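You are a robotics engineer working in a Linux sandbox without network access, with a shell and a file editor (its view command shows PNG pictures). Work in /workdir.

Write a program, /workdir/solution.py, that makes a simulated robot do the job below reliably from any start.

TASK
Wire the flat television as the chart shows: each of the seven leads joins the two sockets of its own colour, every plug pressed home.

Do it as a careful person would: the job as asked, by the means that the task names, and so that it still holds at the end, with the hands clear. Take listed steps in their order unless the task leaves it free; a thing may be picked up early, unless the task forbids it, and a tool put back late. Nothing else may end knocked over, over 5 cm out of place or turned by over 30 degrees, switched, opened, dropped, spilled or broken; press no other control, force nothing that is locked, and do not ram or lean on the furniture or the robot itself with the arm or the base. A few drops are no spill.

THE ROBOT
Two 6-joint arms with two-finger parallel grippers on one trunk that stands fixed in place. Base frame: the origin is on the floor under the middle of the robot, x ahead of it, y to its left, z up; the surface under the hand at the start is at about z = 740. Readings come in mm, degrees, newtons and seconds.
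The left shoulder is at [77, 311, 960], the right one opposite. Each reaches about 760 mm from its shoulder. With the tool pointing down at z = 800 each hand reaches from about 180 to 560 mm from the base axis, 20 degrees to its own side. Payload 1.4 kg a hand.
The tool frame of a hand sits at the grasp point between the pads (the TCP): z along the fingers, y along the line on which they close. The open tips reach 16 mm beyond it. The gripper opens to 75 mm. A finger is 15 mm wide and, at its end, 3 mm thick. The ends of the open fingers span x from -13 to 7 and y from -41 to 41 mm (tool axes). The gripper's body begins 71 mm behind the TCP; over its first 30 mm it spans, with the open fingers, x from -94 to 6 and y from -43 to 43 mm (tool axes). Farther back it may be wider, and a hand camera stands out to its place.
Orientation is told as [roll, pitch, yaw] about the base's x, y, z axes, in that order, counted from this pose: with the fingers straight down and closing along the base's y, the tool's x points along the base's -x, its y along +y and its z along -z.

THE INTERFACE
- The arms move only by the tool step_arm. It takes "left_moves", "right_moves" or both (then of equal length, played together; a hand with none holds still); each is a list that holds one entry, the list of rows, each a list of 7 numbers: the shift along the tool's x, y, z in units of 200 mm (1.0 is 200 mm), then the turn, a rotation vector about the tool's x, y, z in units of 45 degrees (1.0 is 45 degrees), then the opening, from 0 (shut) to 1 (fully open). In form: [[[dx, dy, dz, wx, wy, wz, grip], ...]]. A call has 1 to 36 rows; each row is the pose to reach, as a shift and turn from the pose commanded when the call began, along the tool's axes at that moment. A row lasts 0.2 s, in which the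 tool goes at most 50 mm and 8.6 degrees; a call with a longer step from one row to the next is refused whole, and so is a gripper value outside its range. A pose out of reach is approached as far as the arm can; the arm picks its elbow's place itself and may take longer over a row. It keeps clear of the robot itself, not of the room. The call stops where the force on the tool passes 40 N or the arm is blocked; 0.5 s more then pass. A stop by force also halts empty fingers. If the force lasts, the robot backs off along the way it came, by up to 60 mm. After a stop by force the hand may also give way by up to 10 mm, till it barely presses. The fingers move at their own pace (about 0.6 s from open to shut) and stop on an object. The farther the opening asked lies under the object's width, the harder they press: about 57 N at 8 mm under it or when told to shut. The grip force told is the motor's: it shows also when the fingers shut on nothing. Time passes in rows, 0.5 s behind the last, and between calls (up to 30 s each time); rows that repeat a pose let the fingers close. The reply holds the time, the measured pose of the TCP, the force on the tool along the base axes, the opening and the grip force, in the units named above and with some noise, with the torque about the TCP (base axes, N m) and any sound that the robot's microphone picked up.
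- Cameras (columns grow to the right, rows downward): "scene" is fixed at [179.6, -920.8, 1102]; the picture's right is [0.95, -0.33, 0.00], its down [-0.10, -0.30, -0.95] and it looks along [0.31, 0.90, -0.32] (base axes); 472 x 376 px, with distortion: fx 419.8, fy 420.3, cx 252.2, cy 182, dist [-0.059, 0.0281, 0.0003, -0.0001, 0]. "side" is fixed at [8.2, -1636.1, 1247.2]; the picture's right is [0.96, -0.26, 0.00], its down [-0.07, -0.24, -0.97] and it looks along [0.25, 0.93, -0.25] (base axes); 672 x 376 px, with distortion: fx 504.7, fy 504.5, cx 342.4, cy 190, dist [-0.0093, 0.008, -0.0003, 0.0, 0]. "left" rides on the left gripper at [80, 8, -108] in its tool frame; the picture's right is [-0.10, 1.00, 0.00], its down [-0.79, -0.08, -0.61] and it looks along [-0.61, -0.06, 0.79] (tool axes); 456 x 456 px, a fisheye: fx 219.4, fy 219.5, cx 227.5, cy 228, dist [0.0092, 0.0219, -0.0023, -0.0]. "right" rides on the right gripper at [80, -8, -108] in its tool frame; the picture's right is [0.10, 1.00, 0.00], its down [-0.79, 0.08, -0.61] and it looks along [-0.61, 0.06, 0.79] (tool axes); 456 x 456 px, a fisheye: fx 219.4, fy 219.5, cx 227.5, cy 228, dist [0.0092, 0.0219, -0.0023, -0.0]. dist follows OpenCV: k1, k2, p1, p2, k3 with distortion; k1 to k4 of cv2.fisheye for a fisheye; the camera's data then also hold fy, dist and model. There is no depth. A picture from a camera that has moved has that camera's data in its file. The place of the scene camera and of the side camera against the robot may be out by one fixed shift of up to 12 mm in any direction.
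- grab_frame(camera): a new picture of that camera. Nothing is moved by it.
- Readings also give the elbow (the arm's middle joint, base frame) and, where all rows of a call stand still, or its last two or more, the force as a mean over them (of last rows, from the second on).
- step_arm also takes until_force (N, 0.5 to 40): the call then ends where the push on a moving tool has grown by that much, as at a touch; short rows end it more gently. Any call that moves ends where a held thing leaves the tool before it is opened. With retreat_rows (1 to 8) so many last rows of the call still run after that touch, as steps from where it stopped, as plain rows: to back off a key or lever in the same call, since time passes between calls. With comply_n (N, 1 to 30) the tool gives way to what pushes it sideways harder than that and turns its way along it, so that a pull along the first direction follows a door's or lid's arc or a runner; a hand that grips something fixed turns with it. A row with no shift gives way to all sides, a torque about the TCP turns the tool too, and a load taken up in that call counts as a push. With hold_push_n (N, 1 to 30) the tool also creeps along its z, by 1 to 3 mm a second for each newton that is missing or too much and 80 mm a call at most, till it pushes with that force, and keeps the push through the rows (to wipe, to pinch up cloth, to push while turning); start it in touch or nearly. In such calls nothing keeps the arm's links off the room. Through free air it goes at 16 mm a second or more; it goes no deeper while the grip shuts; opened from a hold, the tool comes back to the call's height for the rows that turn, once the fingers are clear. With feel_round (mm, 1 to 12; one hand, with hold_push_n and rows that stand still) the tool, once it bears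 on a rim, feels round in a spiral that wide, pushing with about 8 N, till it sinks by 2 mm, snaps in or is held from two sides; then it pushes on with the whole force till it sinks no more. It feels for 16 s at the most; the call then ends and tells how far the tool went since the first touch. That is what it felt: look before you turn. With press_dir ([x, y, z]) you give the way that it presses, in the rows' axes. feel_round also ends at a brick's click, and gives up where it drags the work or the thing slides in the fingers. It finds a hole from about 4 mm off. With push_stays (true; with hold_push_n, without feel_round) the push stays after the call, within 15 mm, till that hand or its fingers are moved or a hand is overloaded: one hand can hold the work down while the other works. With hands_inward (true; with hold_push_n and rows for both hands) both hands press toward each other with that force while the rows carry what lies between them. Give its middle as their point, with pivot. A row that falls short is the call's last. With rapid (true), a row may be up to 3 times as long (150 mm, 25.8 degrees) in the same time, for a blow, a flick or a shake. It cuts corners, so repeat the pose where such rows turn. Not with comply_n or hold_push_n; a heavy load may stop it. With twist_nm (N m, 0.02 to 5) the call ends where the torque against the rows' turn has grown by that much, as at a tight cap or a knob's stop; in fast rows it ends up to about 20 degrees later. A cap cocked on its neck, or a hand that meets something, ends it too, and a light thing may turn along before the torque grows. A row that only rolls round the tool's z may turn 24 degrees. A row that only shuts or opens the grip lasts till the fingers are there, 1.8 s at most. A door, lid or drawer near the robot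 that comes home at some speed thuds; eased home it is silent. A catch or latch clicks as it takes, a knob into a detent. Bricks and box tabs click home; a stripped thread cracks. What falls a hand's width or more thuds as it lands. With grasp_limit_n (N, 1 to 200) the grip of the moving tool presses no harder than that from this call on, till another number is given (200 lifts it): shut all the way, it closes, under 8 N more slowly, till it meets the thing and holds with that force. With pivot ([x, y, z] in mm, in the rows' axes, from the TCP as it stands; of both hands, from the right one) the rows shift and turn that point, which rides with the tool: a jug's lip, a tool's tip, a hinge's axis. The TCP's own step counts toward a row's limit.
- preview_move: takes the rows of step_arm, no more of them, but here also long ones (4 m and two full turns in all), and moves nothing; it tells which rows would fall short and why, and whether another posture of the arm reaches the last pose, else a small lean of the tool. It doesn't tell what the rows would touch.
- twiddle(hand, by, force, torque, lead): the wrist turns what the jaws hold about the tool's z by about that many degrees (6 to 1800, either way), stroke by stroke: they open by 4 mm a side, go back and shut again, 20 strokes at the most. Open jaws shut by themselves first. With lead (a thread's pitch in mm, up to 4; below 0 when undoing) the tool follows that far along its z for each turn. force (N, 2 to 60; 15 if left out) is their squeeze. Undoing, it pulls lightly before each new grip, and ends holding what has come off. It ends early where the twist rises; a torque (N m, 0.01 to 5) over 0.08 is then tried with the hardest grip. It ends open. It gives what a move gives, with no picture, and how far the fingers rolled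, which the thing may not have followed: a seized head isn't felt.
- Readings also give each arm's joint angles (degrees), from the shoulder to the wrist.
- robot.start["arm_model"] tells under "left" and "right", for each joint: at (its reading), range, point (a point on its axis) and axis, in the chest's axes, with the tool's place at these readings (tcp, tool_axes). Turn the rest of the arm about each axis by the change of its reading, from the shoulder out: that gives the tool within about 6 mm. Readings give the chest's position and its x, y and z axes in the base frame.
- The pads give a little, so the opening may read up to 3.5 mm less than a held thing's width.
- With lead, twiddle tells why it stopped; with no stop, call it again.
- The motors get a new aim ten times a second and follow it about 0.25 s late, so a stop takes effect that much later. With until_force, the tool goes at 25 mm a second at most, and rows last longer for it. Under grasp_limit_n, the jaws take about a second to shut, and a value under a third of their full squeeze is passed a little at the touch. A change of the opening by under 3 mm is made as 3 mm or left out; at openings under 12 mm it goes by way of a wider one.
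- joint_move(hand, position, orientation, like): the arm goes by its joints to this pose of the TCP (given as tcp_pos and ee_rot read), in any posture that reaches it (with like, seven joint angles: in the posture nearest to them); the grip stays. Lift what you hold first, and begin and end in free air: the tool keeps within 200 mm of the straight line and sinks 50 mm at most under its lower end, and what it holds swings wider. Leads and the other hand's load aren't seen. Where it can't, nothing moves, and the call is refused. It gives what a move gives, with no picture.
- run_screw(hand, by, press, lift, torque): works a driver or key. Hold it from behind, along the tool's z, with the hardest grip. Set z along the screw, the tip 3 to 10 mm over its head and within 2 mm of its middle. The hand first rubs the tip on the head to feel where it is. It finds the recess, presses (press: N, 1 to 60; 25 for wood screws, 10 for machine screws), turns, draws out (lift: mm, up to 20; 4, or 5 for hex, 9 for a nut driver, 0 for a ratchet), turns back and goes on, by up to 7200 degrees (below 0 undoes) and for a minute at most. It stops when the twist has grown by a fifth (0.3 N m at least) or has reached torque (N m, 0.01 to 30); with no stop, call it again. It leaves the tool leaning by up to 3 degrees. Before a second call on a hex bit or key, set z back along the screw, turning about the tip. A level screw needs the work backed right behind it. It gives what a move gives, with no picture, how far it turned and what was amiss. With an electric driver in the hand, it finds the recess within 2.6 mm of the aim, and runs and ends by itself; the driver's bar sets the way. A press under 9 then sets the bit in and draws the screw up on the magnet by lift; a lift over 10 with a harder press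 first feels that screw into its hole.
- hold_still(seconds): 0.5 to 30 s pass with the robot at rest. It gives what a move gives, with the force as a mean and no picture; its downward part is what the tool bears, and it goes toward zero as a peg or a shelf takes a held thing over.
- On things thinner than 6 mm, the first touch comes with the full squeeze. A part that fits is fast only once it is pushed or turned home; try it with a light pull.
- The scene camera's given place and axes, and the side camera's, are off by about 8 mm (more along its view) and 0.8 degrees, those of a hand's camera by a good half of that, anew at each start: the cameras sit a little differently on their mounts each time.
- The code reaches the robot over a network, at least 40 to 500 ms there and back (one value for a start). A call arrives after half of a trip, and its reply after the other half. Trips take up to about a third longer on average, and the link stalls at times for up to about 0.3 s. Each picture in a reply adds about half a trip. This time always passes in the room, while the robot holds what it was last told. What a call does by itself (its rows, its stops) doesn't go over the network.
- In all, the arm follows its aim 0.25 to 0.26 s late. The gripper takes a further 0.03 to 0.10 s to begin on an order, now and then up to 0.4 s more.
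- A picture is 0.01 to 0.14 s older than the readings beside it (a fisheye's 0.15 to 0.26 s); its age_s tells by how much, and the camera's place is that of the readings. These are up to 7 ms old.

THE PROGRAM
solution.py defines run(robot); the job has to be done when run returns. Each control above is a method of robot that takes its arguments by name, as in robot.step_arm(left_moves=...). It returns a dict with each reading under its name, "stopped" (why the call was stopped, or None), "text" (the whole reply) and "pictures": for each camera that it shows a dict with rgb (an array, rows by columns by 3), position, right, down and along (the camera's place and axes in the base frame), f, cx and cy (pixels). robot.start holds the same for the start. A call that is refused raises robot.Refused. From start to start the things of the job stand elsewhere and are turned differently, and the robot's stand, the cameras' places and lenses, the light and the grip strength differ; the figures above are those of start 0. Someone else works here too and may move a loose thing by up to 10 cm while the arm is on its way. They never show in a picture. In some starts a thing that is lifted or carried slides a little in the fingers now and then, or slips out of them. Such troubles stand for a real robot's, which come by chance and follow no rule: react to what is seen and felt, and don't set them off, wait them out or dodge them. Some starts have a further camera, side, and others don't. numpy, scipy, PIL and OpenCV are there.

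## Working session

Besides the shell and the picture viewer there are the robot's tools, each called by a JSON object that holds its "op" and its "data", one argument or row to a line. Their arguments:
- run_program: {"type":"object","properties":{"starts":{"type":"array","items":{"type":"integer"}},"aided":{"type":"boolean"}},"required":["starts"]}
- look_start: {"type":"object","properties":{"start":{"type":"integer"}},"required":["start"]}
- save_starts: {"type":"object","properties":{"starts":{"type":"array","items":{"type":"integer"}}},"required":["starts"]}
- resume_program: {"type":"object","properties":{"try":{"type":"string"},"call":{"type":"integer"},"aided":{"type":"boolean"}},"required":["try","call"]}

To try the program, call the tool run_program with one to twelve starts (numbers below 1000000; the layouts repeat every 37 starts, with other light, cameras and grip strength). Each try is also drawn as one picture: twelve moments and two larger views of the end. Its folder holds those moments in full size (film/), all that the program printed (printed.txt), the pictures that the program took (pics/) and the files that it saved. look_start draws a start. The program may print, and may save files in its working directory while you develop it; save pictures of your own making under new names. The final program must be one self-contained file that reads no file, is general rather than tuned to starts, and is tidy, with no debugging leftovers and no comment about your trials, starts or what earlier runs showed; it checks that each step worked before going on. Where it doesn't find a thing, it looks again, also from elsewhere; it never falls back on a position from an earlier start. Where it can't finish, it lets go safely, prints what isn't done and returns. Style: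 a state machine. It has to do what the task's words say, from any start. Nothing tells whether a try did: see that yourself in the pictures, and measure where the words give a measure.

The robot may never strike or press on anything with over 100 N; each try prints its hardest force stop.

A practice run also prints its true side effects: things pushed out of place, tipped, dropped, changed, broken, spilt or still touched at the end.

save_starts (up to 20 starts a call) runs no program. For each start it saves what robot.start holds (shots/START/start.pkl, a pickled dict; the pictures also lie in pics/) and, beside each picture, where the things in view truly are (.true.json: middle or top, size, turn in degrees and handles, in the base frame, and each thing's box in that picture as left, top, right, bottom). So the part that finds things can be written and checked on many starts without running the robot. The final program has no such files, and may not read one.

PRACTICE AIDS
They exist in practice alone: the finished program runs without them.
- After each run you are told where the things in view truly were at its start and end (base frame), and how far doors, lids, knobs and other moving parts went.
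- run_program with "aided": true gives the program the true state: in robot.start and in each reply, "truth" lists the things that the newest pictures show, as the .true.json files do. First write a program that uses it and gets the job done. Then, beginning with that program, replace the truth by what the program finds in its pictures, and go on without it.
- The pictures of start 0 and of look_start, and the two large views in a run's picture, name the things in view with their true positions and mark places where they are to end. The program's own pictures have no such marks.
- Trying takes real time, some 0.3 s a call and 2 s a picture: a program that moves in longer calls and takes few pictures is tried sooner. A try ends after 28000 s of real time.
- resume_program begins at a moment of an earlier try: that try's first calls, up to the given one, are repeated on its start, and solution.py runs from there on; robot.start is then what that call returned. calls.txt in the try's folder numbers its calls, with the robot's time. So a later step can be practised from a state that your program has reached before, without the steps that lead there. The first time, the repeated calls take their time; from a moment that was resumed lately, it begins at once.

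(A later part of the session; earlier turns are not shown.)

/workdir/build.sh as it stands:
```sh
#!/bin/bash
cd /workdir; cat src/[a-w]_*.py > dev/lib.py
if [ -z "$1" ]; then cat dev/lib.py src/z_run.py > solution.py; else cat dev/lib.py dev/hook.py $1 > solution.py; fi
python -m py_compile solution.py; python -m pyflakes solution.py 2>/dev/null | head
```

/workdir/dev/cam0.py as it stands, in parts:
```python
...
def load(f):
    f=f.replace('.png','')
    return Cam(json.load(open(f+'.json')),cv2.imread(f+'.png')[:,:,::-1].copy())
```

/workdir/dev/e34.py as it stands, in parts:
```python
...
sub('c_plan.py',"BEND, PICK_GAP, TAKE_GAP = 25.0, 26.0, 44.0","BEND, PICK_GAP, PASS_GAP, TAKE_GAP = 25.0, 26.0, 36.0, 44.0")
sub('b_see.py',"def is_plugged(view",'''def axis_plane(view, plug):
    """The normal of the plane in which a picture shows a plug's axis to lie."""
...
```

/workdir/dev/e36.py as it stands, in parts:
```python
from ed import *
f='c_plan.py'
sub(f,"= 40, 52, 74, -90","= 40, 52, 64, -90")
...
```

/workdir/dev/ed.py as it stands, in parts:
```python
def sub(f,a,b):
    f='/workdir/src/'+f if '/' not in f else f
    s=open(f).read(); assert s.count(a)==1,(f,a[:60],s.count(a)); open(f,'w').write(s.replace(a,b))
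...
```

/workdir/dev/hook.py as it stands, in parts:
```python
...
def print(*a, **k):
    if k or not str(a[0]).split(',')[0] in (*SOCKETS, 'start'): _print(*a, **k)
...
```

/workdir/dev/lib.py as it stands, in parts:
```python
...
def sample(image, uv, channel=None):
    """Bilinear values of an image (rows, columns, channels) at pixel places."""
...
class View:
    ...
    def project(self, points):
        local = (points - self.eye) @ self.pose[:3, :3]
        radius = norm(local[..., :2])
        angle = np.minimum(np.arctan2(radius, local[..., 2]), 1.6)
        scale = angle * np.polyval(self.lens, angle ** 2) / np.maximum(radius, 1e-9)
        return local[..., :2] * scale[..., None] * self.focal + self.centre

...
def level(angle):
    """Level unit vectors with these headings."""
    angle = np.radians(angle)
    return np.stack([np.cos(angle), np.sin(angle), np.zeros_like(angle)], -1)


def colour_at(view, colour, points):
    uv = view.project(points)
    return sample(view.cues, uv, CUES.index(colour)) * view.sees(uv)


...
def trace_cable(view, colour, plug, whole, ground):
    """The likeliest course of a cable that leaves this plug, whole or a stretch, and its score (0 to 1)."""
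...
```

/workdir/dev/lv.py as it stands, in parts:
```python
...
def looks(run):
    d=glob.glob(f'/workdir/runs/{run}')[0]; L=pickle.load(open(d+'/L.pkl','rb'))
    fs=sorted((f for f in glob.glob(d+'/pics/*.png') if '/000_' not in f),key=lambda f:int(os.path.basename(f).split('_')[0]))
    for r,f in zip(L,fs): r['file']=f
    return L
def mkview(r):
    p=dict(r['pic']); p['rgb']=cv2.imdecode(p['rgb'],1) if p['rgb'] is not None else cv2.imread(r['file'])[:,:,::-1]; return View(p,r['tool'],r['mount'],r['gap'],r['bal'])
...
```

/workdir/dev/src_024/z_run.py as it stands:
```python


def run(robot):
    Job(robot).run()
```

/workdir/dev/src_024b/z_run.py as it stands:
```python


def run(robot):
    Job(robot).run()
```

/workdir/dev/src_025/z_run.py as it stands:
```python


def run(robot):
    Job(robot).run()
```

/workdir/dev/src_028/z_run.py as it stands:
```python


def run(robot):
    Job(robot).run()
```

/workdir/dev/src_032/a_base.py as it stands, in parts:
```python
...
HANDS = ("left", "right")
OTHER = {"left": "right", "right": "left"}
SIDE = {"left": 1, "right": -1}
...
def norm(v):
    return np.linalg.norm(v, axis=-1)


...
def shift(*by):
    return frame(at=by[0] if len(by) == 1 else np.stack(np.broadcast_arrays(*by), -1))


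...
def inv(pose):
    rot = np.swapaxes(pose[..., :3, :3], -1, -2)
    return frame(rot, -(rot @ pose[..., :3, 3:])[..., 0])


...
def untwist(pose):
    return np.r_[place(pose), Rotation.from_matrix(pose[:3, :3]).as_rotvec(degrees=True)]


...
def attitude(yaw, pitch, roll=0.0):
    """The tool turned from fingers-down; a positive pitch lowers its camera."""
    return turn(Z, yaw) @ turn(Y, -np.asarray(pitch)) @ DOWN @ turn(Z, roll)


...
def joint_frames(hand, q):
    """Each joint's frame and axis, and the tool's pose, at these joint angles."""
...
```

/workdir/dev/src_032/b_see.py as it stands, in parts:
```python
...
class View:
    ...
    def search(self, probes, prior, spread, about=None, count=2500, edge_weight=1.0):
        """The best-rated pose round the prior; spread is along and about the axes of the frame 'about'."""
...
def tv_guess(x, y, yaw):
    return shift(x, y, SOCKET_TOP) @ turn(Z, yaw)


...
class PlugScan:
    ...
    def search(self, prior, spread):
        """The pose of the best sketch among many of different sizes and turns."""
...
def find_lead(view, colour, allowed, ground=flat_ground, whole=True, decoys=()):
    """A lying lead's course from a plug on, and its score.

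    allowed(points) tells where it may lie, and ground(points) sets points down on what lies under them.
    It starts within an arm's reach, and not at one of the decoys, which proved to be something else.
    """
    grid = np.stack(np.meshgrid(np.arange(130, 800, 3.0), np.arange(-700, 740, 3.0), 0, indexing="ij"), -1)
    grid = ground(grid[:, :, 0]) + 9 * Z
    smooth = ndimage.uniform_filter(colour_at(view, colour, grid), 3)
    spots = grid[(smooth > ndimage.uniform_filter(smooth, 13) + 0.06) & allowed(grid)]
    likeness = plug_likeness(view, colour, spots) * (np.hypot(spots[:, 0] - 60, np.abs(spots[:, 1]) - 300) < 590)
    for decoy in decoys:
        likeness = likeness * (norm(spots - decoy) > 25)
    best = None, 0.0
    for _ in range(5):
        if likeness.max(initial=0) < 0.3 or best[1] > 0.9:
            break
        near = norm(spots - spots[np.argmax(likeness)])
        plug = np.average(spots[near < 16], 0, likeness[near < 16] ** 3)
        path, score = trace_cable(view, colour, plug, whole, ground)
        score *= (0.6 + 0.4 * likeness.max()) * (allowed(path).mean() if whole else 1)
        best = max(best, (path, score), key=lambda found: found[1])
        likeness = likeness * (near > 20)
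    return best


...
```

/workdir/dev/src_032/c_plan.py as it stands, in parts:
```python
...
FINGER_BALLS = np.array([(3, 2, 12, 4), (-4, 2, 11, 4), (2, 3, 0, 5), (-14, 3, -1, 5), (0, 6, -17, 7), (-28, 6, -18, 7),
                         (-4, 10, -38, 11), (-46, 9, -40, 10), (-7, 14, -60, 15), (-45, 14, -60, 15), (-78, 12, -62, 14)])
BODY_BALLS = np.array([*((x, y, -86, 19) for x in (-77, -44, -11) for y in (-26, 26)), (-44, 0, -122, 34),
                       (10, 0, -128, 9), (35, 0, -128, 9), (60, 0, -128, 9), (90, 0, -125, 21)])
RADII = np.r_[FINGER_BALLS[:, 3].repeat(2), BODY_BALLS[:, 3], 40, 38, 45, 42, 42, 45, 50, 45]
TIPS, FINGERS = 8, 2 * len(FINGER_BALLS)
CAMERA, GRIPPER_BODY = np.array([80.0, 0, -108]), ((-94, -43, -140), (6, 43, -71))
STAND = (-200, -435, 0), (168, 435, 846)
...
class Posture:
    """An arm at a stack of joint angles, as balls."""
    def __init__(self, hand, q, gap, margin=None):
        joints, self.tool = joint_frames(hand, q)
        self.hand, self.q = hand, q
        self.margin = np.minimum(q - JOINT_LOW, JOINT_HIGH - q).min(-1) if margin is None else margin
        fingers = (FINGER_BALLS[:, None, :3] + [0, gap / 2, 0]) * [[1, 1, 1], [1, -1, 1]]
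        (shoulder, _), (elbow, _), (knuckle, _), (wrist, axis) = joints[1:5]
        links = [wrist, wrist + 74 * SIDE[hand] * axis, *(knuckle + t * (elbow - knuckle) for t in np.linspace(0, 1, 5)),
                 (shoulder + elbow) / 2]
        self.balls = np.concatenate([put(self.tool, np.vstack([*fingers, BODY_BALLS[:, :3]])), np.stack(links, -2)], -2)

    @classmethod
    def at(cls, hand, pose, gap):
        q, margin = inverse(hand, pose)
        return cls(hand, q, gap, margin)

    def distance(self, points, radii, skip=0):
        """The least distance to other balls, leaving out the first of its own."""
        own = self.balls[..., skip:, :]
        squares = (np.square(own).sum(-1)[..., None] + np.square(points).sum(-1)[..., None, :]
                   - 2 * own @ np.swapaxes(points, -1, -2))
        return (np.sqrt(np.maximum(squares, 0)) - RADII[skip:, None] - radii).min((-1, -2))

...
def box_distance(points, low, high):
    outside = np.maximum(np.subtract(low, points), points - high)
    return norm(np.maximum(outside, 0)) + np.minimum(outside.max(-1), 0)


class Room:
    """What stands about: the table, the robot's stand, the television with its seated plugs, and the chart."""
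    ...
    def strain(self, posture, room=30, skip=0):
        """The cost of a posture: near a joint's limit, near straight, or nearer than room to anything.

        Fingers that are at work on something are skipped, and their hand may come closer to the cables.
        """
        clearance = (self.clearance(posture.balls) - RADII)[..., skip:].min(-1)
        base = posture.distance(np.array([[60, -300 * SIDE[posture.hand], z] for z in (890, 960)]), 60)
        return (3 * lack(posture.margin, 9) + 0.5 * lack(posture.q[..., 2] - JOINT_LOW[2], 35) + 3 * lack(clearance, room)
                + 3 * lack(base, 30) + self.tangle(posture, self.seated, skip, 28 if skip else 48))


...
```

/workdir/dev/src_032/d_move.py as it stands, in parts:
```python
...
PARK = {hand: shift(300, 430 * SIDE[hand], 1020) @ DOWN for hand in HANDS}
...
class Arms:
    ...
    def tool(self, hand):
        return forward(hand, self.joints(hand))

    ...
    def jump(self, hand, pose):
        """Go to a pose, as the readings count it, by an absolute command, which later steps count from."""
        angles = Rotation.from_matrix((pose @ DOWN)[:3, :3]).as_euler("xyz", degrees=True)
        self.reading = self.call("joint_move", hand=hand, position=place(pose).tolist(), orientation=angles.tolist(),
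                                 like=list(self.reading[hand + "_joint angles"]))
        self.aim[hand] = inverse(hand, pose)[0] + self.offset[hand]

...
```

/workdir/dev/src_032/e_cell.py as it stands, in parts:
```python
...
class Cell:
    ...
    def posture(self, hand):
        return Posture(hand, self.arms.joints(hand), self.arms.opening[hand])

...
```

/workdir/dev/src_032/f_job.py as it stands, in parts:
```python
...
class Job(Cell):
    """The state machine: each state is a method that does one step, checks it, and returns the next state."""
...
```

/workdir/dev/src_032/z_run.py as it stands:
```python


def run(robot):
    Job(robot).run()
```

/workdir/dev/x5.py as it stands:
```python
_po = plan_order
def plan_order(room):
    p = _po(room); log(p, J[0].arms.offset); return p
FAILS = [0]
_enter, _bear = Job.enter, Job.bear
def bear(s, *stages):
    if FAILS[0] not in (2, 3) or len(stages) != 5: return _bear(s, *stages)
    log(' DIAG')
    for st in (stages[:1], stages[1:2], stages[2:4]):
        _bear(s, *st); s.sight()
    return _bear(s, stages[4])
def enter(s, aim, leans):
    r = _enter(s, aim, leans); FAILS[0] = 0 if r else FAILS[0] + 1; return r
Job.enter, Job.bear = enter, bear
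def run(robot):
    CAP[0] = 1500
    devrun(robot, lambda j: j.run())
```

View /workdir/v/a.png

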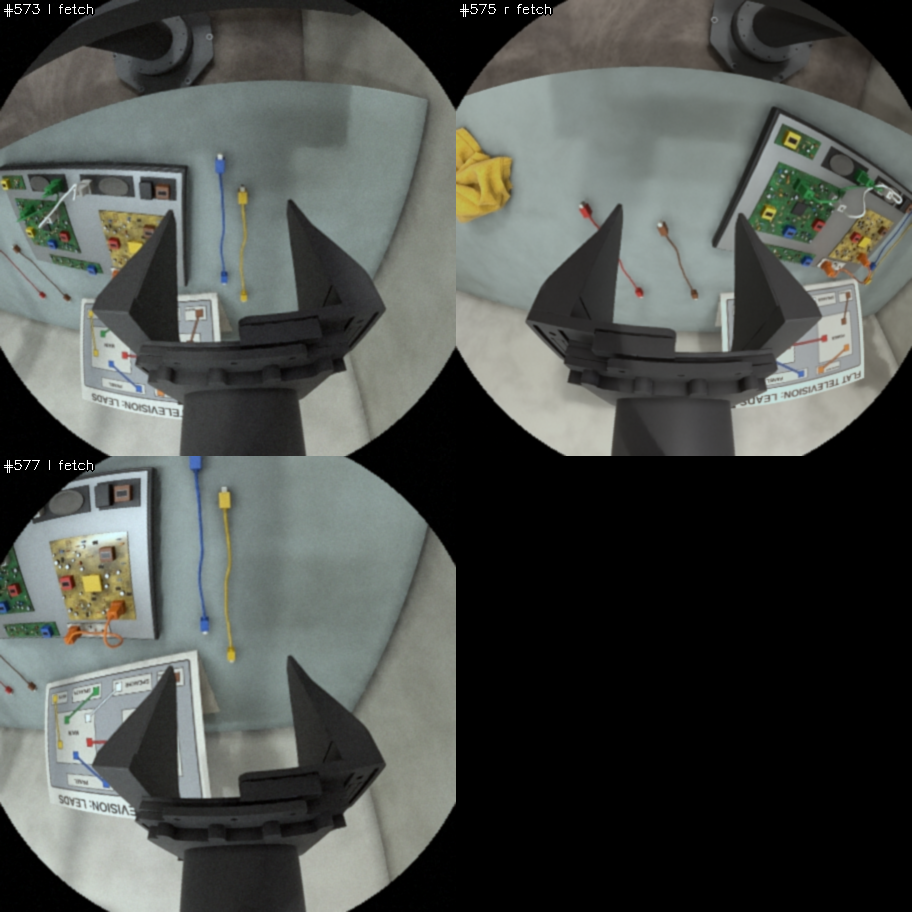

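```bash
cd /workdir/dev && cat u.py | head -30; cat > tl.py <<'EOF'
from lv import *
import lib
L=looks('032_start0')
for r in L:
    if r['n'] in (29,32,575,579,583,587) and r['h']=='right':
        v=mkview(r); print(r['n'],r['bal'].round(0))
        for p in ((500,-335,749),(706,-254,749)):
            g=np.array(p)+np.array([(x,y,0) for x in range(-24,25,3) for y in range(-24,25,3)])
            ring = level(np.arange(0, 360, 30.0))
            core, edge, around = (g[..., None, :] + radius * ring for radius in (4, 11, 24))
            lk = np.sort(colour_at(v, 'brown', core), -1)[..., 2:].mean(-1)-np.sort(colour_at(v, 'brown', around), -1)[..., 9]
            ch = np.ptp(sample(v.rgb, v.project(np.concatenate([core, edge], -2))), axis=-1).max(-1)/(np.median(sample(v.rgb, v.project(around))[..., 1], -1) + 0.05)
            i=lk.argmax(); c=sample(v.rgb,v.project(g[i])); print('  ',g[i],'%.2f %.2f'%(lk[i],ch[i]),np.round(c*100),cv2.cvtColor(np.float32(c)[None,None],cv2.COLOR_RGB2HSV).ravel()*[1,100,100], np.round(100*np.median(sample(v.rgb, v.project(around[i])),0)))
            path,sc=trace_cable(v,'brown',g[i],True,flat_ground); print('     ',round(sc,2),path[-1])
EOF
python tl.py
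```

```text
import sys,pickle,json,glob,os,time; sys.path.insert(0,'/workdir/dev')
from lib import *
np.set_printoptions(precision=2,suppress=True,linewidth=220)
def tool_of(r,h): return frame(Rotation.from_euler('xyz',r[h+'_ee_rot'],degrees=True).as_matrix(),r[h+'_tcp_pos'])@DOWN
def cam_of(p):
    u,_,v=np.linalg.svd(np.array([p['right'],p['down'],p['along']],float).T); return frame(u@v,p['position'])
def start(s): return pickle.load(open(f'/workdir/shots/{s}/start.pkl','rb'))
def nominal(h):
    s=SIDE[h]; u,_,v=np.linalg.svd(np.array([[-.0975*s,.995,0],[-.787,-.077*s,-.612],[-.609,-.06*s,.791]]).T); return frame(u@v,[80,8*s,-108])
def crop(v,c,r,sc,pts=(),gain=150):
    M=np.array([[sc,0,-(c[0]-r)*sc],[0,sc,-(c[1]-r)*sc]],float); im=cv2.warpAffine(v.rgb,M,(int(2*r*sc),)*2,flags=cv2.INTER_CUBIC)
    im=np.clip(im*gain,0,255).astype(np.uint8)[:,:,::-1].copy()
    for uv,col in pts:
        for p in np.atleast_2d(uv)@M[:,:2].T+M[:,2]: cv2.circle(im,(int(p[0]*16),int(p[1]*16)),14,col,-1,cv2.LINE_AA,4)
    return im
def label(im,t):
    for i,l in enumerate(str(t).split('\n')):
        cv2.putText(im,l,(3,13+14*i),0,.45,(0,0,0),3); cv2.putText(im,l,(3,13+14*i),0,.45,(255,255,255),1)
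    return im
def sheet(ims,n,f='/workdir/v/a.png'):
    h=max(i.shape[0] for i in ims); w=max(i.shape[1] for i in ims)
    ims=[cv2.copyMakeBorder(i,0,h-i.shape[0],0,w-i.shape[1],cv2.BORDER_CONSTANT) for i in ims]
    ims+=[ims[0]*0]*(-len(ims)%n); cv2.imwrite(f,np.vstack([np.hstack(ims[i:i+n]) for i in range(0,len(ims),n)]))
def loadpic(f):
    f=f.replace('.png',''); d=json.load(open(f+'.json')); d['rgb']=cv2.imread(f+'.png')[:,:,::-1].copy(); return d
def table_colour(p,tool,h):
    v=View(p,tool,nominal(h),75,np.ones(3)); px=v.rgb[v.free[...,0]>0]; r=px[:,0]/(px[:,1]+1); b=px[:,2]/(px[:,1]+1)
    px=px[(r>.85)&(r<1.1)&(b>.83)&(b<1.08)]; px=px[px[:,1]>np.percentile(px[:,1],60)]; return np.median(px,0)/TABLE_TINT
_m={}
def startview(s,h):
29 [196. 171. 156.]
   [ 503 -335  749] 1.00 0.39 [78. 54. 39.] [22.67 49.68 78.24] [85. 92. 90.]
      0.83 [ 701.87 -251.1   744.  ]
   [ 697 -257  749] 0.99 0.34 [63. 43. 31.] [23.28 50.11 62.73] [83. 90. 88.]
      0.79 [ 495.85 -335.39  744.  ]
32 [196. 171. 156.]
   [ 503 -332  749] 1.00 0.43 [77. 53. 38.] [22.41 50.06 76.6 ] [79. 85. 81.]
      0.93 [ 703.11 -250.09  744.  ]
   [ 703 -251  749] 1.00 0.41 [78. 53. 37.] [23.5  52.43 78.45] [90. 97. 95.]
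      0.93 [ 502.95 -332.63  744.  ]
575 [196. 171. 156.]
   [ 503 -332  749] 1.00 0.44 [91. 62. 45.] [23.16 50.92 90.71] [ 95. 103. 100.]
      0.87 [ 702.25 -248.61  744.  ]
   [ 697 -254  749] 1.00 0.37 [66. 45. 32.] [23.09 51.35 65.82] [ 93. 101.  98.]
      0.83 [ 497.7  -336.48  744.  ]
579 [196. 171. 156.]
   [ 506 -332  749] 1.00 0.43 [75. 51. 36.] [22.2  51.7  75.26] [80. 85. 82.]
      0.93 [ 704.72 -247.5   744.  ]
   [ 694 -254  749] 1.00 0.41 [52. 32. 20.] [23.33 62.06 51.66] [89. 96. 93.]
      0.91 [ 495.57 -338.37  744.  ]
583 [196. 171. 156.]
   [ 503 -335  749] 1.00 0.48 [78. 53. 37.] [23.43 53.26 78.42] [75. 78. 76.]
      0.01 [ 701.24 -246.74  744.  ]
   [ 682 -278  749] 0.00 0.10 [24. 24. 22.] [56.72  9.21 24.29] [24. 24. 22.]
      0.05 [ 480.06 -352.56  744.  ]
587 [196. 171. 156.]
   [ 500 -332  749] 1.00 0.41 [77. 53. 39.] [22.68 49.44 76.85] [83. 90. 88.]
      0.94 [ 701.83 -255.57  744.  ]
   [ 697 -254  749] 1.00 0.39 [58. 39. 28.] [22.86 51.14 57.72] [82. 89. 86.]
      0.9 [ 498.62 -338.62  744.  ]
```

```bash
cd /workdir && cat > dev/x6.py <<'EOF'
def run(robot):
    j = Job(robot); arms = j.arms; out = []
    j.room.tv = tv_guess(700, 0, 0)
    for h in HANDS: arms.jump(h, PARK[h] @ shift(0, 60 * SIDE[h], 0))
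    R = np.random.default_rng(1)
    for h in HANDS:
        s = SIDE[h]; N = 60000
        P = shift(R.uniform(100, 380, N), s * R.uniform(-120, 480, N), R.uniform(770, 1150, N)) @ attitude(R.uniform(-150, 150, N), R.uniform(-15, 95, N), R.uniform(-180, 180, N))
        po = Posture.at(h, P, 75); ok = (j.room.strain(po) < .6) & (po.margin > 4) & (po.distance(j.posture(OTHER[h]).balls, RADII) > 60)
        ok &= (po.balls[..., :FINGERS + len(BODY_BALLS) + 2, 0].min(-1) < 200)
        P = P[ok][:700]; now = arms.tool(h)
        for p in P:
            row = [*map(float, untwist(inv(now) @ p) / ([200] * 3 + [45] * 3)), 1.0]
            try: t = robot.preview_move(**{h + '_moves': [[row]]})['text']
            except robot.Refused as e: t = 'REFUSED ' + str(e)
            out.append((h, p, t))
    pickle.dump(out, open('prev.pkl', 'wb'))
EOF
./build.sh dev/x6.py
```

```text
(no output)
```

{"op": "run_program", "data": {
  "starts": [1],
  "aided": true
}}

```text
start 1: the program ran to its end; ended at 372 s after 1402 calls; force stops 0; side effects: none; picture: runs/033_start1/film.png
truly, at the start (base frame, mm): brown lead middle [459.0, -244.0, 744.0]; brown plug middle [353.0, -213.0, 748.0], turned -106.0 degrees; brown plug middle [565.0, -275.0, 748.0], turned -106.0 degrees; orange lead middle [474.0, 483.0, 744.0]; orange plug middle [354.0, 487.0, 748.0], turned -96.0 degrees; orange plug middle [595.0, 489.0, 748.0], turned -86.0 degrees; red lead middle [442.0, -355.0, 744.0]; red plug middle [315.0, -370.0, 748.0], turned -83.0 degrees; red plug middle [570.0, -340.0, 748.0], turned -83.0 degrees; blue lead middle [421.0, 333.0, 744.0]; blue plug middle [308.0, 380.0, 748.0], turned -113.0 degrees; blue plug middle [533.0, 285.0, 748.0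], turned -113.0 degrees; yellow lead middle [322.0, 399.0, 744.0]; yellow plug middle [194.0, 406.0, 748.0], turned -93.0 degrees; yellow plug middle [450.0, 393.0, 748.0], turned -93.0 degrees; white lead middle [407.0, -151.0, 744.0]
truly, at the end (base frame, mm): brown lead middle [459.0, -244.0, 744.0]; brown plug middle [353.0, -213.0, 748.0], turned -106.0 degrees; brown plug middle [565.0, -275.0, 748.0], turned -106.0 degrees; orange lead middle [474.0, 483.0, 744.0]; orange plug middle [354.0, 487.0, 748.0], turned -96.0 degrees; orange plug middle [595.0, 489.0, 748.0], turned -86.0 degrees; red lead middle [442.0, -355.0, 744.0]; red plug middle [315.0, -370.0, 748.0], turned -83.0 degrees; red plug middle [570.0, -340.0, 748.0], turned -83.0 degrees; blue lead middle [421.0, 333.0, 744.0]; blue plug middle [308.0, 380.0, 748.0], turned -113.0 degrees; blue plug middle [533.0, 285.0, 748.0], turned -113.0 degrees; yellow lead middle [322.0, 399.0, 744.0]; yellow plug middle [194.0, 406.0, 748.0], turned -93.0 degrees; yellow plug middle [450.0, 393.0, 748.0], turned -93.0 degrees; white lead middle [407.0, -151.0, 744.0]
```

```bash
cd /workdir/dev && cat > tp.py <<'EOF'
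from u import *
import re,collections
D=pickle.load(open('/workdir/runs/033_start1/prev.pkl','rb'))
C=collections.Counter(re.sub(r'[-\d.]+','N',t)[:150] for h,p,t in D)
for k,v in C.most_common(8): print(v,repr(k))
EOF
python tp.py
```

```text
1132 'every row is in reach'
82 'right hand would fall short: row N (row N: joint N at its end (N is at the shoulder); short by N mm and N degrees; another posture of the arm reaches '
68 "right hand would fall short: row N (row N: the arm would meet the robot's body; short by N mm and N degrees; no clear posture reaches the last pose fr"
47 'left hand would fall short: row N (row N: joint N at its end (N is at the shoulder); short by N mm and N degrees; another posture of the arm reaches t'
45 "left hand would fall short: row N (row N: the arm would meet the robot's body; short by N mm and N degrees; no clear posture reaches the last pose fro"
9 "left hand would fall short: row N (row N: the arm would meet the robot's body; short by N mm and N degrees; another posture of the arm reaches the las"
9 'right hand would fall short: row N (row N: joint N at its end (N is at the shoulder); short by N mm and N degrees; no clear posture reaches the last p'
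6 "right hand would fall short: row N (row N: the arm would meet the robot's body; short by N mm and N degrees; another posture of the arm reaches the la"
```

```bash
cd /workdir/dev && cat > tp.py <<'EOF'
from u import *
import re,collections
D=pickle.load(open('/workdir/runs/033_start1/prev.pkl','rb'))
bad=[(h,p,t) for h,p,t in D if 'no clear' in t and 'body' in t]; good=[(h,p,t) for h,p,t in D if 'every row' in t]
print(bad[0][2])
def balls(E): return np.array([Posture.at(h,p,75).balls*[1,SIDE[h],1] for h,p,t in E])
B,G=balls(bad),balls(good)
# free-space carving: voxels touched by good postures are free; score the others by the bad postures that touch them
g=np.stack(np.meshgrid(np.arange(-100,260,20.),np.arange(-200,560,20.),np.arange(740,1300,20.),indexing='ij'),-1); V=g.reshape(-1,3)
n=FINGERS+len(BODY_BALLS)+3
def touch(b): return (norm(V[:,None]-b[:n])-RADII[:n]).min(1)<8
free=np.zeros(len(V),int)
for b in G: free+=touch(b)
T=np.array([touch(b)&(free==0) for b in B]); print('explained',T.any(1).sum(),len(T))
left=np.ones(len(T),bool)
for _ in range(10):
    c=T[left].sum(0); i=c.argmax(); print(V[i],c[i]); left&=~T[:,i]
import matplotlib; matplotlib.use('Agg'); import matplotlib.pyplot as plt
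S=T.sum(0).reshape(g.shape[:3]).astype(float); F=free.reshape(g.shape[:3])
fig,ax=plt.subplots(2,4,figsize=(11,6))
for a,k in zip(ax.ravel(),(6,8,10,12,14,16,18,21)):
    a.imshow(np.where(F[:,:,k]>0,-5,S[:,:,k]).T,extent=(-110,250,550,-210),vmin=-5,vmax=15); a.set_title(740+20*k)
plt.tight_layout(); plt.savefig('../v/a.png',dpi=75)
EOF
python tp.py
```

```text
left hand would fall short: row 1 (row 1: the arm would meet the robot's body; short by 72.0 mm and 48.0 degrees; no clear posture reaches the last pose from here)
explained 102 113
[120. 280. 980.] 26
[  80.  300. 1020.] 13
[100. 280. 900.] 11
[100. 340. 960.] 8
[  60.  260. 1000.] 6
[140. 300. 880.] 6
[ 40. 200. 940.] 4
[ 60. 300. 920.] 4
[  60.  300. 1000.] 3
[ 80. 200. 940.] 3Traceback (most recent call last):
  File "/workdir/dev/tp.py", line 18, in <module>
    import matplotlib; matplotlib.use('Agg'); import matplotlib.pyplot as plt
    ^^^^^^^^^^^^^^^^^
ModuleNotFoundError: No module named 'matplotlib'
```

```bash
cd /workdir/dev && cat > tp.py <<'EOF'
from u import *
import re,collections
D=pickle.load(open('/workdir/runs/033_start1/prev.pkl','rb'))
bad=[(h,p,t) for h,p,t in D if 'no clear' in t and 'body' in t]; good=[(h,p,t) for h,p,t in D if 'every row' in t]
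room=Room(); room.tv=tv_guess(700,0,0)
n=FINGERS+len(BODY_BALLS)
def feat(h,p):
    po=Posture.at(h,p,75); J,_=joint_frames(h,po.q); s=SIDE[h]
    sh,el,kn=J[1][0],J[2][0],J[3][0]
    def d(pts,k=n): return (norm(po.balls[:k,None]-pts)-RADII[:k,None]).min()
    up=np.linspace(sh,el,12); fo=np.linspace(el,kn,12)[:9]
    base=np.array([[60,300*s,z] for z in range(860,961,20)])
    return [d(up),d(fo),d(base,n+3),(box_distance(po.balls,*STAND)-RADII).min(),(norm(po.balls[:,:2]-[-20,0])-RADII)[:n+3].min(),*po.q,room.strain(po)*100]
B=np.array([feat(h,p) for h,p,t in bad]); G=np.array([feat(h,p) for h,p,t in good])
pickle.dump((B,G),open('bg.pkl','wb'))
np.set_printoptions(precision=0)
for i,nm in enumerate('upper fore base stand post'.split()): print(nm,np.percentile(B[:,i],[0,10,50,90,100]),np.percentile(G[:,i],[0,1,5,10,50]))
for row,(h,p,t) in sorted(zip(B.tolist(),bad),key=lambda x:-x[0][2])[::3]: print(h[0],np.array(row).round().astype(int),re.search(r'short by [^;]*',t)[0][9:])
EOF
python tp.py
```

```text
upper [ -5.  -1.  28.  51. 290.] [ 15.  42.  57.  73. 135.]
fore [ 79.  93. 108. 128. 142.] [ 47.  80.  92.  98. 117.]
base [ -8.  17.  46.  69. 335.] [ 32.  62.  80.  93. 159.]
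stand [ 17.  21.  49.  97. 148.] [17. 18. 24. 33. 93.]
post [ 77. 117. 242. 303. 361.] [ 77.  82. 102. 119. 216.]
r [284 126 335  21 152  63  35  93  51  92  82  28] 5.0 mm and 0.0 degrees
r [ 57 105  76  83 174  28 -29 134  74  87  52   0] 39.0 mm and 2.0 degrees
r [ 52  99  71  99 186  57 -29 131  80  99 -35   1] 35.0 mm and 11.0 degrees
r [ 16  92  69  68 205  39 -25 137  77  84   1   0] 100.0 mm and 13.0 degrees
r [ 49  98  68 101 217  42 -32 131  80  98 -32   6] 26.0 mm and 7.0 degrees
r [ 50 100  67  99 206  52 -24 143  73 128 -85   0] 16.0 mm and 11.0 degrees
r [ 47 118  66  49 158  72 -52 153  59 107 -78   0] 80.0 mm and 39.0 degrees
r [ 46 115  64  25 216  13 -27 146  64  92  36   7] 77.0 mm and 5.0 degrees
l [ 45 133  64  83 240  40 -43 151  34 122  24   0] 69.0 mm and 12.0 degrees
r [ 43  98  63 101 253  23 -38 132  81  93 -27  10] 35.0 mm and 7.0 degrees
r [ 43 103  61  75 261 -19 -31 137  76 100  60   0] 5.0 mm and 2.0 degrees
l [ 42 104  60  81 276  11 -41 138  75  91 -36   0] 19.0 mm and 4.0 degrees
r [ -4  96  58  56  96 122 -17 149  74 140  12   0] 133.0 mm and 51.0 degrees
l [ 39 103  56  70 291  -2 -36 140  77  92 -79   0] 9.0 mm and 3.0 degrees
l [ 34 112  54  38 244 -19 -27 145  66  77  37   0] 19.0 mm and 4.0 degrees
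r [ 40  93  53 100 175  34 -55 137  83 119  95  56] 17.0 mm and 4.0 degrees
l [ 45 139  51  22 326 -68 -34 161  21  53  20  21] 22.0 mm and 12.0 degrees
l [ -5  99  50  45 291  -6 -44 147  74  99  -3   0] 34.0 mm and 1.0 degrees
l [ 28 108  47  39 332 -30 -30 143  72  84 -71   0] 21.0 mm and 4.0 degrees
l [ 17 118  46  57 297 -47 -36 141  60  74   2   0] 24.0 mm and 6.0 degrees
r [ -3 112  44  39 139  76 -42 147  67  96  -5   0] 136.0 mm and 33.0 degrees
r [ 12 109  42  52 301 -15 -24 140  64 129  18   0] 21.0 mm and 5.0 degrees
l [ 41 135  39  57 294 -49 -47 166  19  41  15   0] 41.0 mm and 16.0 degrees
l [ 22  91  37  76  83 119 -18 144  80 115 -35  23] 129.0 mm and 61.0 degrees
r [ 15 104  34  57 184   7 -39 147  75  79  75   0] 85.0 mm and 17.0 degrees
r [ 23 103  32  19 261 -84 -43 157  66  56  14  41] 52.0 mm and 22.0 degrees
l [ 19  93  30  90 163  -2 -73 154  80  48  69   5] 113.0 mm and 23.0 degrees
r [  0  91  29  59  98  86 -20 145  79 142  40   0] 65.0 mm and 19.0 degrees
l [ 26 142  25  22 289  16 -12 155  27  96   3  20] 67.0 mm and 4.0 degrees
l [  3 124  24  17 155  67 -26 146  52 109   5  58] 82.0 mm and 15.0 degrees
r [  5  94  21  76 168  66 -27 149  81 123 -69  23] 56.0 mm and 37.0 degrees
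l [  2 135  20  23 322 -25 -29 153  37 109   2  15] 34.0 mm and 7.0 degrees
r [ -1 103  19  32 271   9 -35 149  76  94 -81   0] 49.0 mm and 19.0 degrees
l [ 32 112  18  17 271 -49 -13 157  65  68  53  54] 56.0 mm and 20.0 degrees
r [ 47 121  16  19 304  11  10 154  33 154  27  39] 45.0 mm and 14.0 degrees
l [ -5 103   9  41 232 -26 -43 149  76  89  61   0] 55.0 mm and 17.0 degrees
l [ 28 108   6  20 314 -70 -11 154  55  29 -48  35] 46.0 mm and 15.0 degrees
r [  5  96  -2  38 181  67 -29 161  80 120 -63   2] 68.0 mm and 44.0 degrees
```

```bash
cd /workdir/dev && cat > e1.py <<'EOF'
from ed import *
f='c_plan.py'
sub(f,'''TIPS, FINGERS = 8, 2 * len(FINGER_BALLS)
''','''FINGERS, HAND = 2 * len(FINGER_BALLS), 2 * len(FINGER_BALLS) + len(BODY_BALLS)
''')
sub(f,'''np.stack(links, -2)], -2)
''','''np.stack(links, -2)], -2)
        self.root = np.stack([shoulder * [0, 0, 1] + [60, 300 * SIDE[hand], -z] for z in (70, 0)]
                             + [shoulder + t * (elbow - shoulder) for t in (0.2, 0.45, 0.7)], -2)
''')
sub(f,'''    def distance(self, points, radii, skip=0):
        """The least distance to other balls, leaving out the first of its own."""
        own = self.balls[..., skip:, :]
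''','''    def distance(self, points, radii, skip=0, until=None):
        """The least distance to other balls, from a range of its own."""
        own = self.balls[..., skip:until, :]
''')
sub(f,'''RADII[skip:, None] - radii''','''RADII[skip:until, None] - radii''')
sub(f,'''        base = posture.distance(np.array([[60, -300 * SIDE[posture.hand], z] for z in (890, 960)]), 60)
''','''        base = np.minimum(posture.distance(posture.root[..., :2, :] * [1, -1, 1], 60),
                          posture.distance(posture.root, np.array([60, 60, 42, 42, 42]), until=HAND))
''')
f='b_see.py'
sub(f,'''(allowed(path).mean() if whole else 1)''','''(0.7 + 0.3 * allowed(path).mean() if whole else 1)''')
EOF
python e1.py; grep -n "TIPS" ../src/*; cd ..; ./build.sh dev/x5.py; cd dev; python - <<'EOF'
from u import *
D=pickle.load(open('/workdir/runs/033_start1/prev.pkl','rb'))
bad=[(h,p,t) for h,p,t in D if 'no clear' in t and 'body' in t]; good=[(h,p,t) for h,p,t in D if 'every row' in t]
room=Room(); room.tv=tv_guess(700,0,0)
print(np.percentile([room.strain(Posture.at(h,p,75)) for h,p,t in bad],[0,2,5,10,25,50]),np.percentile([room.strain(Posture.at(h,p,75)) for h,p,t in good],[50,75,90,95]))
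EOF
cd ..; W=140 ./lg.sh 032_18 261 340 | grep -v "opt \|gripcost" | sed 's/ err.*$//'; R=228 S=380 N=3 python dev/lv.py 032_18:318-333
```

```text
[0.28 0.6  1.34 1.95 3.48 8.98] [0.   0.04 0.41 0.81]
#261 rise lag [3.2 3.7]
#261 FETCH white left ('left', ('white', 1), -90, False) {}
#263 lead white 0.92 [244.5 -218.7 744.] [463.4 -128.1 744.]
#263 pick right 1.05 [247. -218. 759.] 87 False
#263 pick right 0.55 [478. -121. 759.] -80 False
#266 lead white 0.99 [477.4 -122.3 744.] [395. -160.5 744.]
#266 plug r 0.60 [1.7 5.5 67.] -89 88 d [-0.4 -3.8 -0.8 -8.3 -2.7 -1.8]
#266 pick right 1.08 [473. -125. 760.] -70 False
#268 plug r 0.42 [-8.8 6.1 42.6] -86 -89 d [-0.5 -5.3 4.2 -6.1 0.4 1.2]
#270 plug r 0.35 [-5.2 3.1 29.7] -94 -85 d [0.7 -6. 5.6 -9.3 0.5 4.9]
#272 plug r 0.42 [0.2 1. 7.2] -91 -87 d [0.2 3.8 0.5 -6.6 -0.5 3.1]
#274 plug r 0.46 [5.5 -0.2 13.] -96 -87 d [-0.3 -1.3 -2.7 -4.7 -0.5 0.]
#276 plug r 0.37 [-3.2 1.7 17.6] -104 -85 d [0.9 -7.4 4.5 -8.5 2. 2.1]
#277 grip right 0 gap 12.2 z [473.4 -126.4 759.2]
#280 plug r 0.53 [2.1 -0.1 13.3] -96 90 d [-0.1 -2.6 -0.3 0.3 -1. -0.2]
#280 plug r 0.39 [-6.9 -1.9 23.6] -78 -89 d [-1.9 -13.7 7.6 18.2 0.2 0.9]
#280 TAKE_HANGING white left 64 ('left', ('white', 1), -90, False) {'right': (-78, -14, 'n')}
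#280 offer 0.35 [348. -14. 1145.] [74. 63. -12.]
#283 plug l 0.31 [0.6 5.4 122.5] 79 79 d [-9.5 -32.7 10.6 -16.9 8.3 -13.5]
#283 plug l 0.32 [-0. 5.4 123.9] 78 78 d [-9.6 -34.2 10.7 -16.1 8.3 -13.8]
#283 plug l 0.32 [0.2 5.4 123.4] 77 78 d [-9.6 -33.7 10.6 -15.7 8.5 -13.5]
#285 plug l 0.62 [-4. 22.4 91.3] 59 -41 d [-9.2 -24.3 2.4 1.7 -3.8 0.2]
#287 plug l 0.45 [9.2 -4. 41.7] 71 85 d [3.8 16.5 -1.1 -7.8 -0.8 -6.1]
#287 plug l 0.60 [1.2 -7.1 64.9] 78 -74 d [6.5 -7.9 2.2 -14.3 5. 14.2]
#289 plug l 0.69 [11.5 -0.5 20.2] 68 76 d [-0.3 18.5 -0.8 -3.8 0.4 -13.9]
#291 plug l 0.56 [1.8 -1.3 32.5] 60 85 d [1.5 -8.4 1. 4.4 0.1 -4.6]
#291 plug l 0.51 [3. -1. 28.2] 52 84 d [1.2 -4. 0.2 11.7 0.6 -5.7]
#293 plug l 0.81 [2.9 -1. 12.9] 64 -89 d [0.6 -0.7 0.1 -0.1 1.1 5.5]
#294 grip left 0 gap 12.2 z [359.6 -29.7 911.4]
#295 plug l 0.85 [2.8 -0.1 12.6] 64 -89 d [-0.1 -0.2 -0.2 -0.1 -0.4 1.2]
#295 TAKE_OVER white right -90 ('left', ('white', 1), -90, False) {'right': (-78, -14, 'n'), 'left': (64, 4, 'n')}
#295 offer 0.43 [319. 82. 1125.] [-63. 40. -95.]
#295 lower right [359. 52. 935.] [120. 71. 176.]
#297 grip right 44.0 gap 43.9 z [359.2 55.2 943.5]
#298 pass 0.30 [298. -54. 1083.] [-19. 40. 153.] [94. 74. 80.]
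#300 plug l 0.79 [3.1 -0. 12.5] 64 89 d [-0. -0.2 0.3 0. 0. -1.4]
#302 hands 1.65 skew [0. 0. 0.] -> [0.2 -2.1 -8.7] giver [27. 10.9 56.8]
#305 hands 1.76 skew [0.1 -2.1 -8.5] -> [0.2 -3. -8.5] giver [25.1 8.8 32.6]
#308 hands 1.75 skew [0.5 -2.9 -8.1] -> [0.7 -2.5 -8.6] giver [26.2 9.8 19.7]
#311 hands 1.70 skew [0.9 -2.5 -8.1] -> [1.1 -2. -8.3] giver [25.4 9.7 6.9]
#312 grip right 0 gap 10.8 z [326.8 -65.2 1081.9]
#313 grip left 26.0 gap 26.0 z [298. -56.3 1092.9]
#315 plug r 0.78 [18.2 0.5 7.2] -90 0 d [-0. 0.5 -1. -0.3 -0. -0.]
#315 TAKE_HANGING white left 52 ('left', ('white', 1), -90, False) {'right': (-90, 12, 'w')}
#315 offer 0.78 [290. -60. 1146.] [78. 88. -14.]
#318 plug l 0.22 [-27. 48.5 93.8] 63 -28 d [28.6 48.8 -15.7 19. 7.8 -89.3]
#318 plug l 0.22 [-8.1 38.5 20.] 57 -23 d [54.3 -16.5 -46.9 20. 0.6 -83.5]
#318 plug l 0.28 [-15.9 42. 27.4] 49 -26 d [51.8 -5.5 -48.5 14.8 -6.9 -85.9]
#320 plug l 0.30 [-10.8 -42.4 55.3] 15 59 d [3.3 -7.3 -22.2 -13.6 -36.6 50.6]
#320 plug l 0.36 [9.8 -97.8 125.6] 77 9 d [-48.5 -52.8 38.4 51.5 13.4 -8.9]
#320 plug l 0.36 [7.8 -100.3 131.2] 73 8 d [-54.4 -54.1 40.4 52.5 9.6 -8.7]
#320 SETBACK the hanging plug is not to be seen
#320 RECOVER white left {'right': (-90, 12, 'w')}
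#321 TAKE_HANGING white left 52 ('left', ('white', 1), -90, False) {'right': (-90, 12, 'w')}
#321 offer 0.73 [288. -57. 1143.] [75. 71. -5.]
#324 plug l 0.12 [26.7 -0.7 66.8] 54 6 d [11.8 -23.6 9.8 -8.6 9.7 -51.7]
#324 plug l 0.18 [36.9 -26.1 83.3] 34 22 d [-13. -31.3 28.4 -14.2 -10.1 -36.9]
#324 plug l 0.19 [36.8 -26.1 83.7] 35 22 d [-13.1 -31. 28.5 -14. -9.9 -37.]
#326 plug l 0.21 [-20.6 -38.9 76.5] 23 61 d [-19.2 0.3 -16.8 -11.9 -28.3 51.8]
#326 plug l 0.35 [42.6 -88.1 84.9] 36 -9 d [3.8 -53.4 38.5 48.9 -13.6 -16.1]
#326 plug l 0.22 [45.4 -83.1 74.2] 33 -15 d [14.6 -50.5 34.1 45.2 -14.3 -22.2]
#326 SETBACK the hanging plug is not to be seen
#326 RECOVER white left {'right': (-90, 12, 'w')}
#327 TAKE_HANGING white left 52 ('left', ('white', 1), -90, False) {'right': (-90, 12, 'w')}
#327 offer 0.71 [327. -190. 1102.] [49. 40. 147.]
#330 plug l 0.13 [27.1 -4.9 107.6] 48 68 d [-4.7 8.3 33.8 -1.9 5.7 -81.4]
#330 plug l -0.12 [0.6 4.5 86.5] 52 -30 d [0. 0. 0. -0. -0. -0.]
#330 plug l -0.12 [0.6 4.5 86.5] 52 -30 d [0. 0. 0. 0. 0. -0.]
#332 plug l 0.22 [12.2 79.1 62.4] 28 49 d [-25.6 -36.2 5.4 20.8 13.9 28.8]
#332 plug l 0.20 [33.9 94.1 43.9] 69 72 d [-57. -41.5 10.1 -28.7 2.7 50.1]
#332 plug l 0.34 [33.4 96. 43.9] 60 62 d [-57.3 -43.4 9.8 -15.8 1.3 42.3]
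#332 SETBACK the hanging plug is not to be seen
#332 RECOVER white left {'right': (-90, 12, 'w')}
#333 TAKE_HANGING white left 52 ('left', ('white', 1), -90, False) {'right': (-90, 12, 'w')}
#333 offer 0.77 [293. -164. 1082.] [31. 42. 121.]
#336 plug l 0.10 [-24.1 19.5 54.7] 59 56 d [-6.6 -14.3 -34.6 -5.4 -7.4 57.1]
#336 plug l 0.10 [12.8 -5.7 57.9] 26 46 d [-27.9 10.1 -3.8 19.3 19.4 44.4]
#336 plug l 0.15 [-59.7 43.5 133.8] 61 40 d [77.6 -37.1 -12.2 -18.4 -4.6 40.6]
#338 plug l 0.29 [-17.3 -61.8 121.1] 15 64 d [16.3 53.4 12.8 -39.7 -6.4 -60.1]
#338 plug l 0.30 [13.3 -84.9 107.9] 16 -27 d [-20.2 46.4 29. -50. 1.7 27.]
#338 plug l 0.25 [11.5 -83.5 108.6] 97 16 d [-18.1 46.7 28. -39.3 -51.8 45.1]
#338 SETBACK the hanging plug is not to be seen
#338 RECOVER white left {'right': (-90, 12, 'w')}
#339 LAY_DOWN white left ('left', ('white', 1), -90, False) {'right': (-90, 12, 'w')}
```

View /workdir/v/a.png

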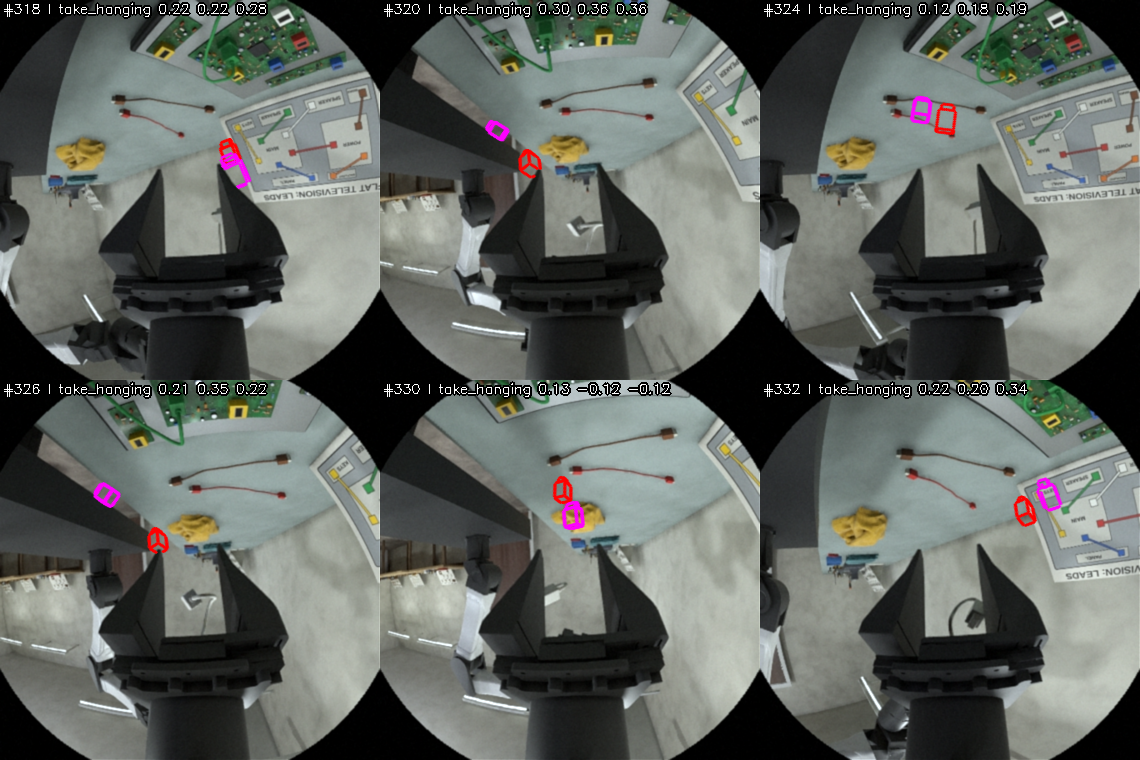

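```bash
cd /workdir && R=90 S=280 N=4 python dev/lv.py 032_18:266-280,285
```

```text
(no output)
```

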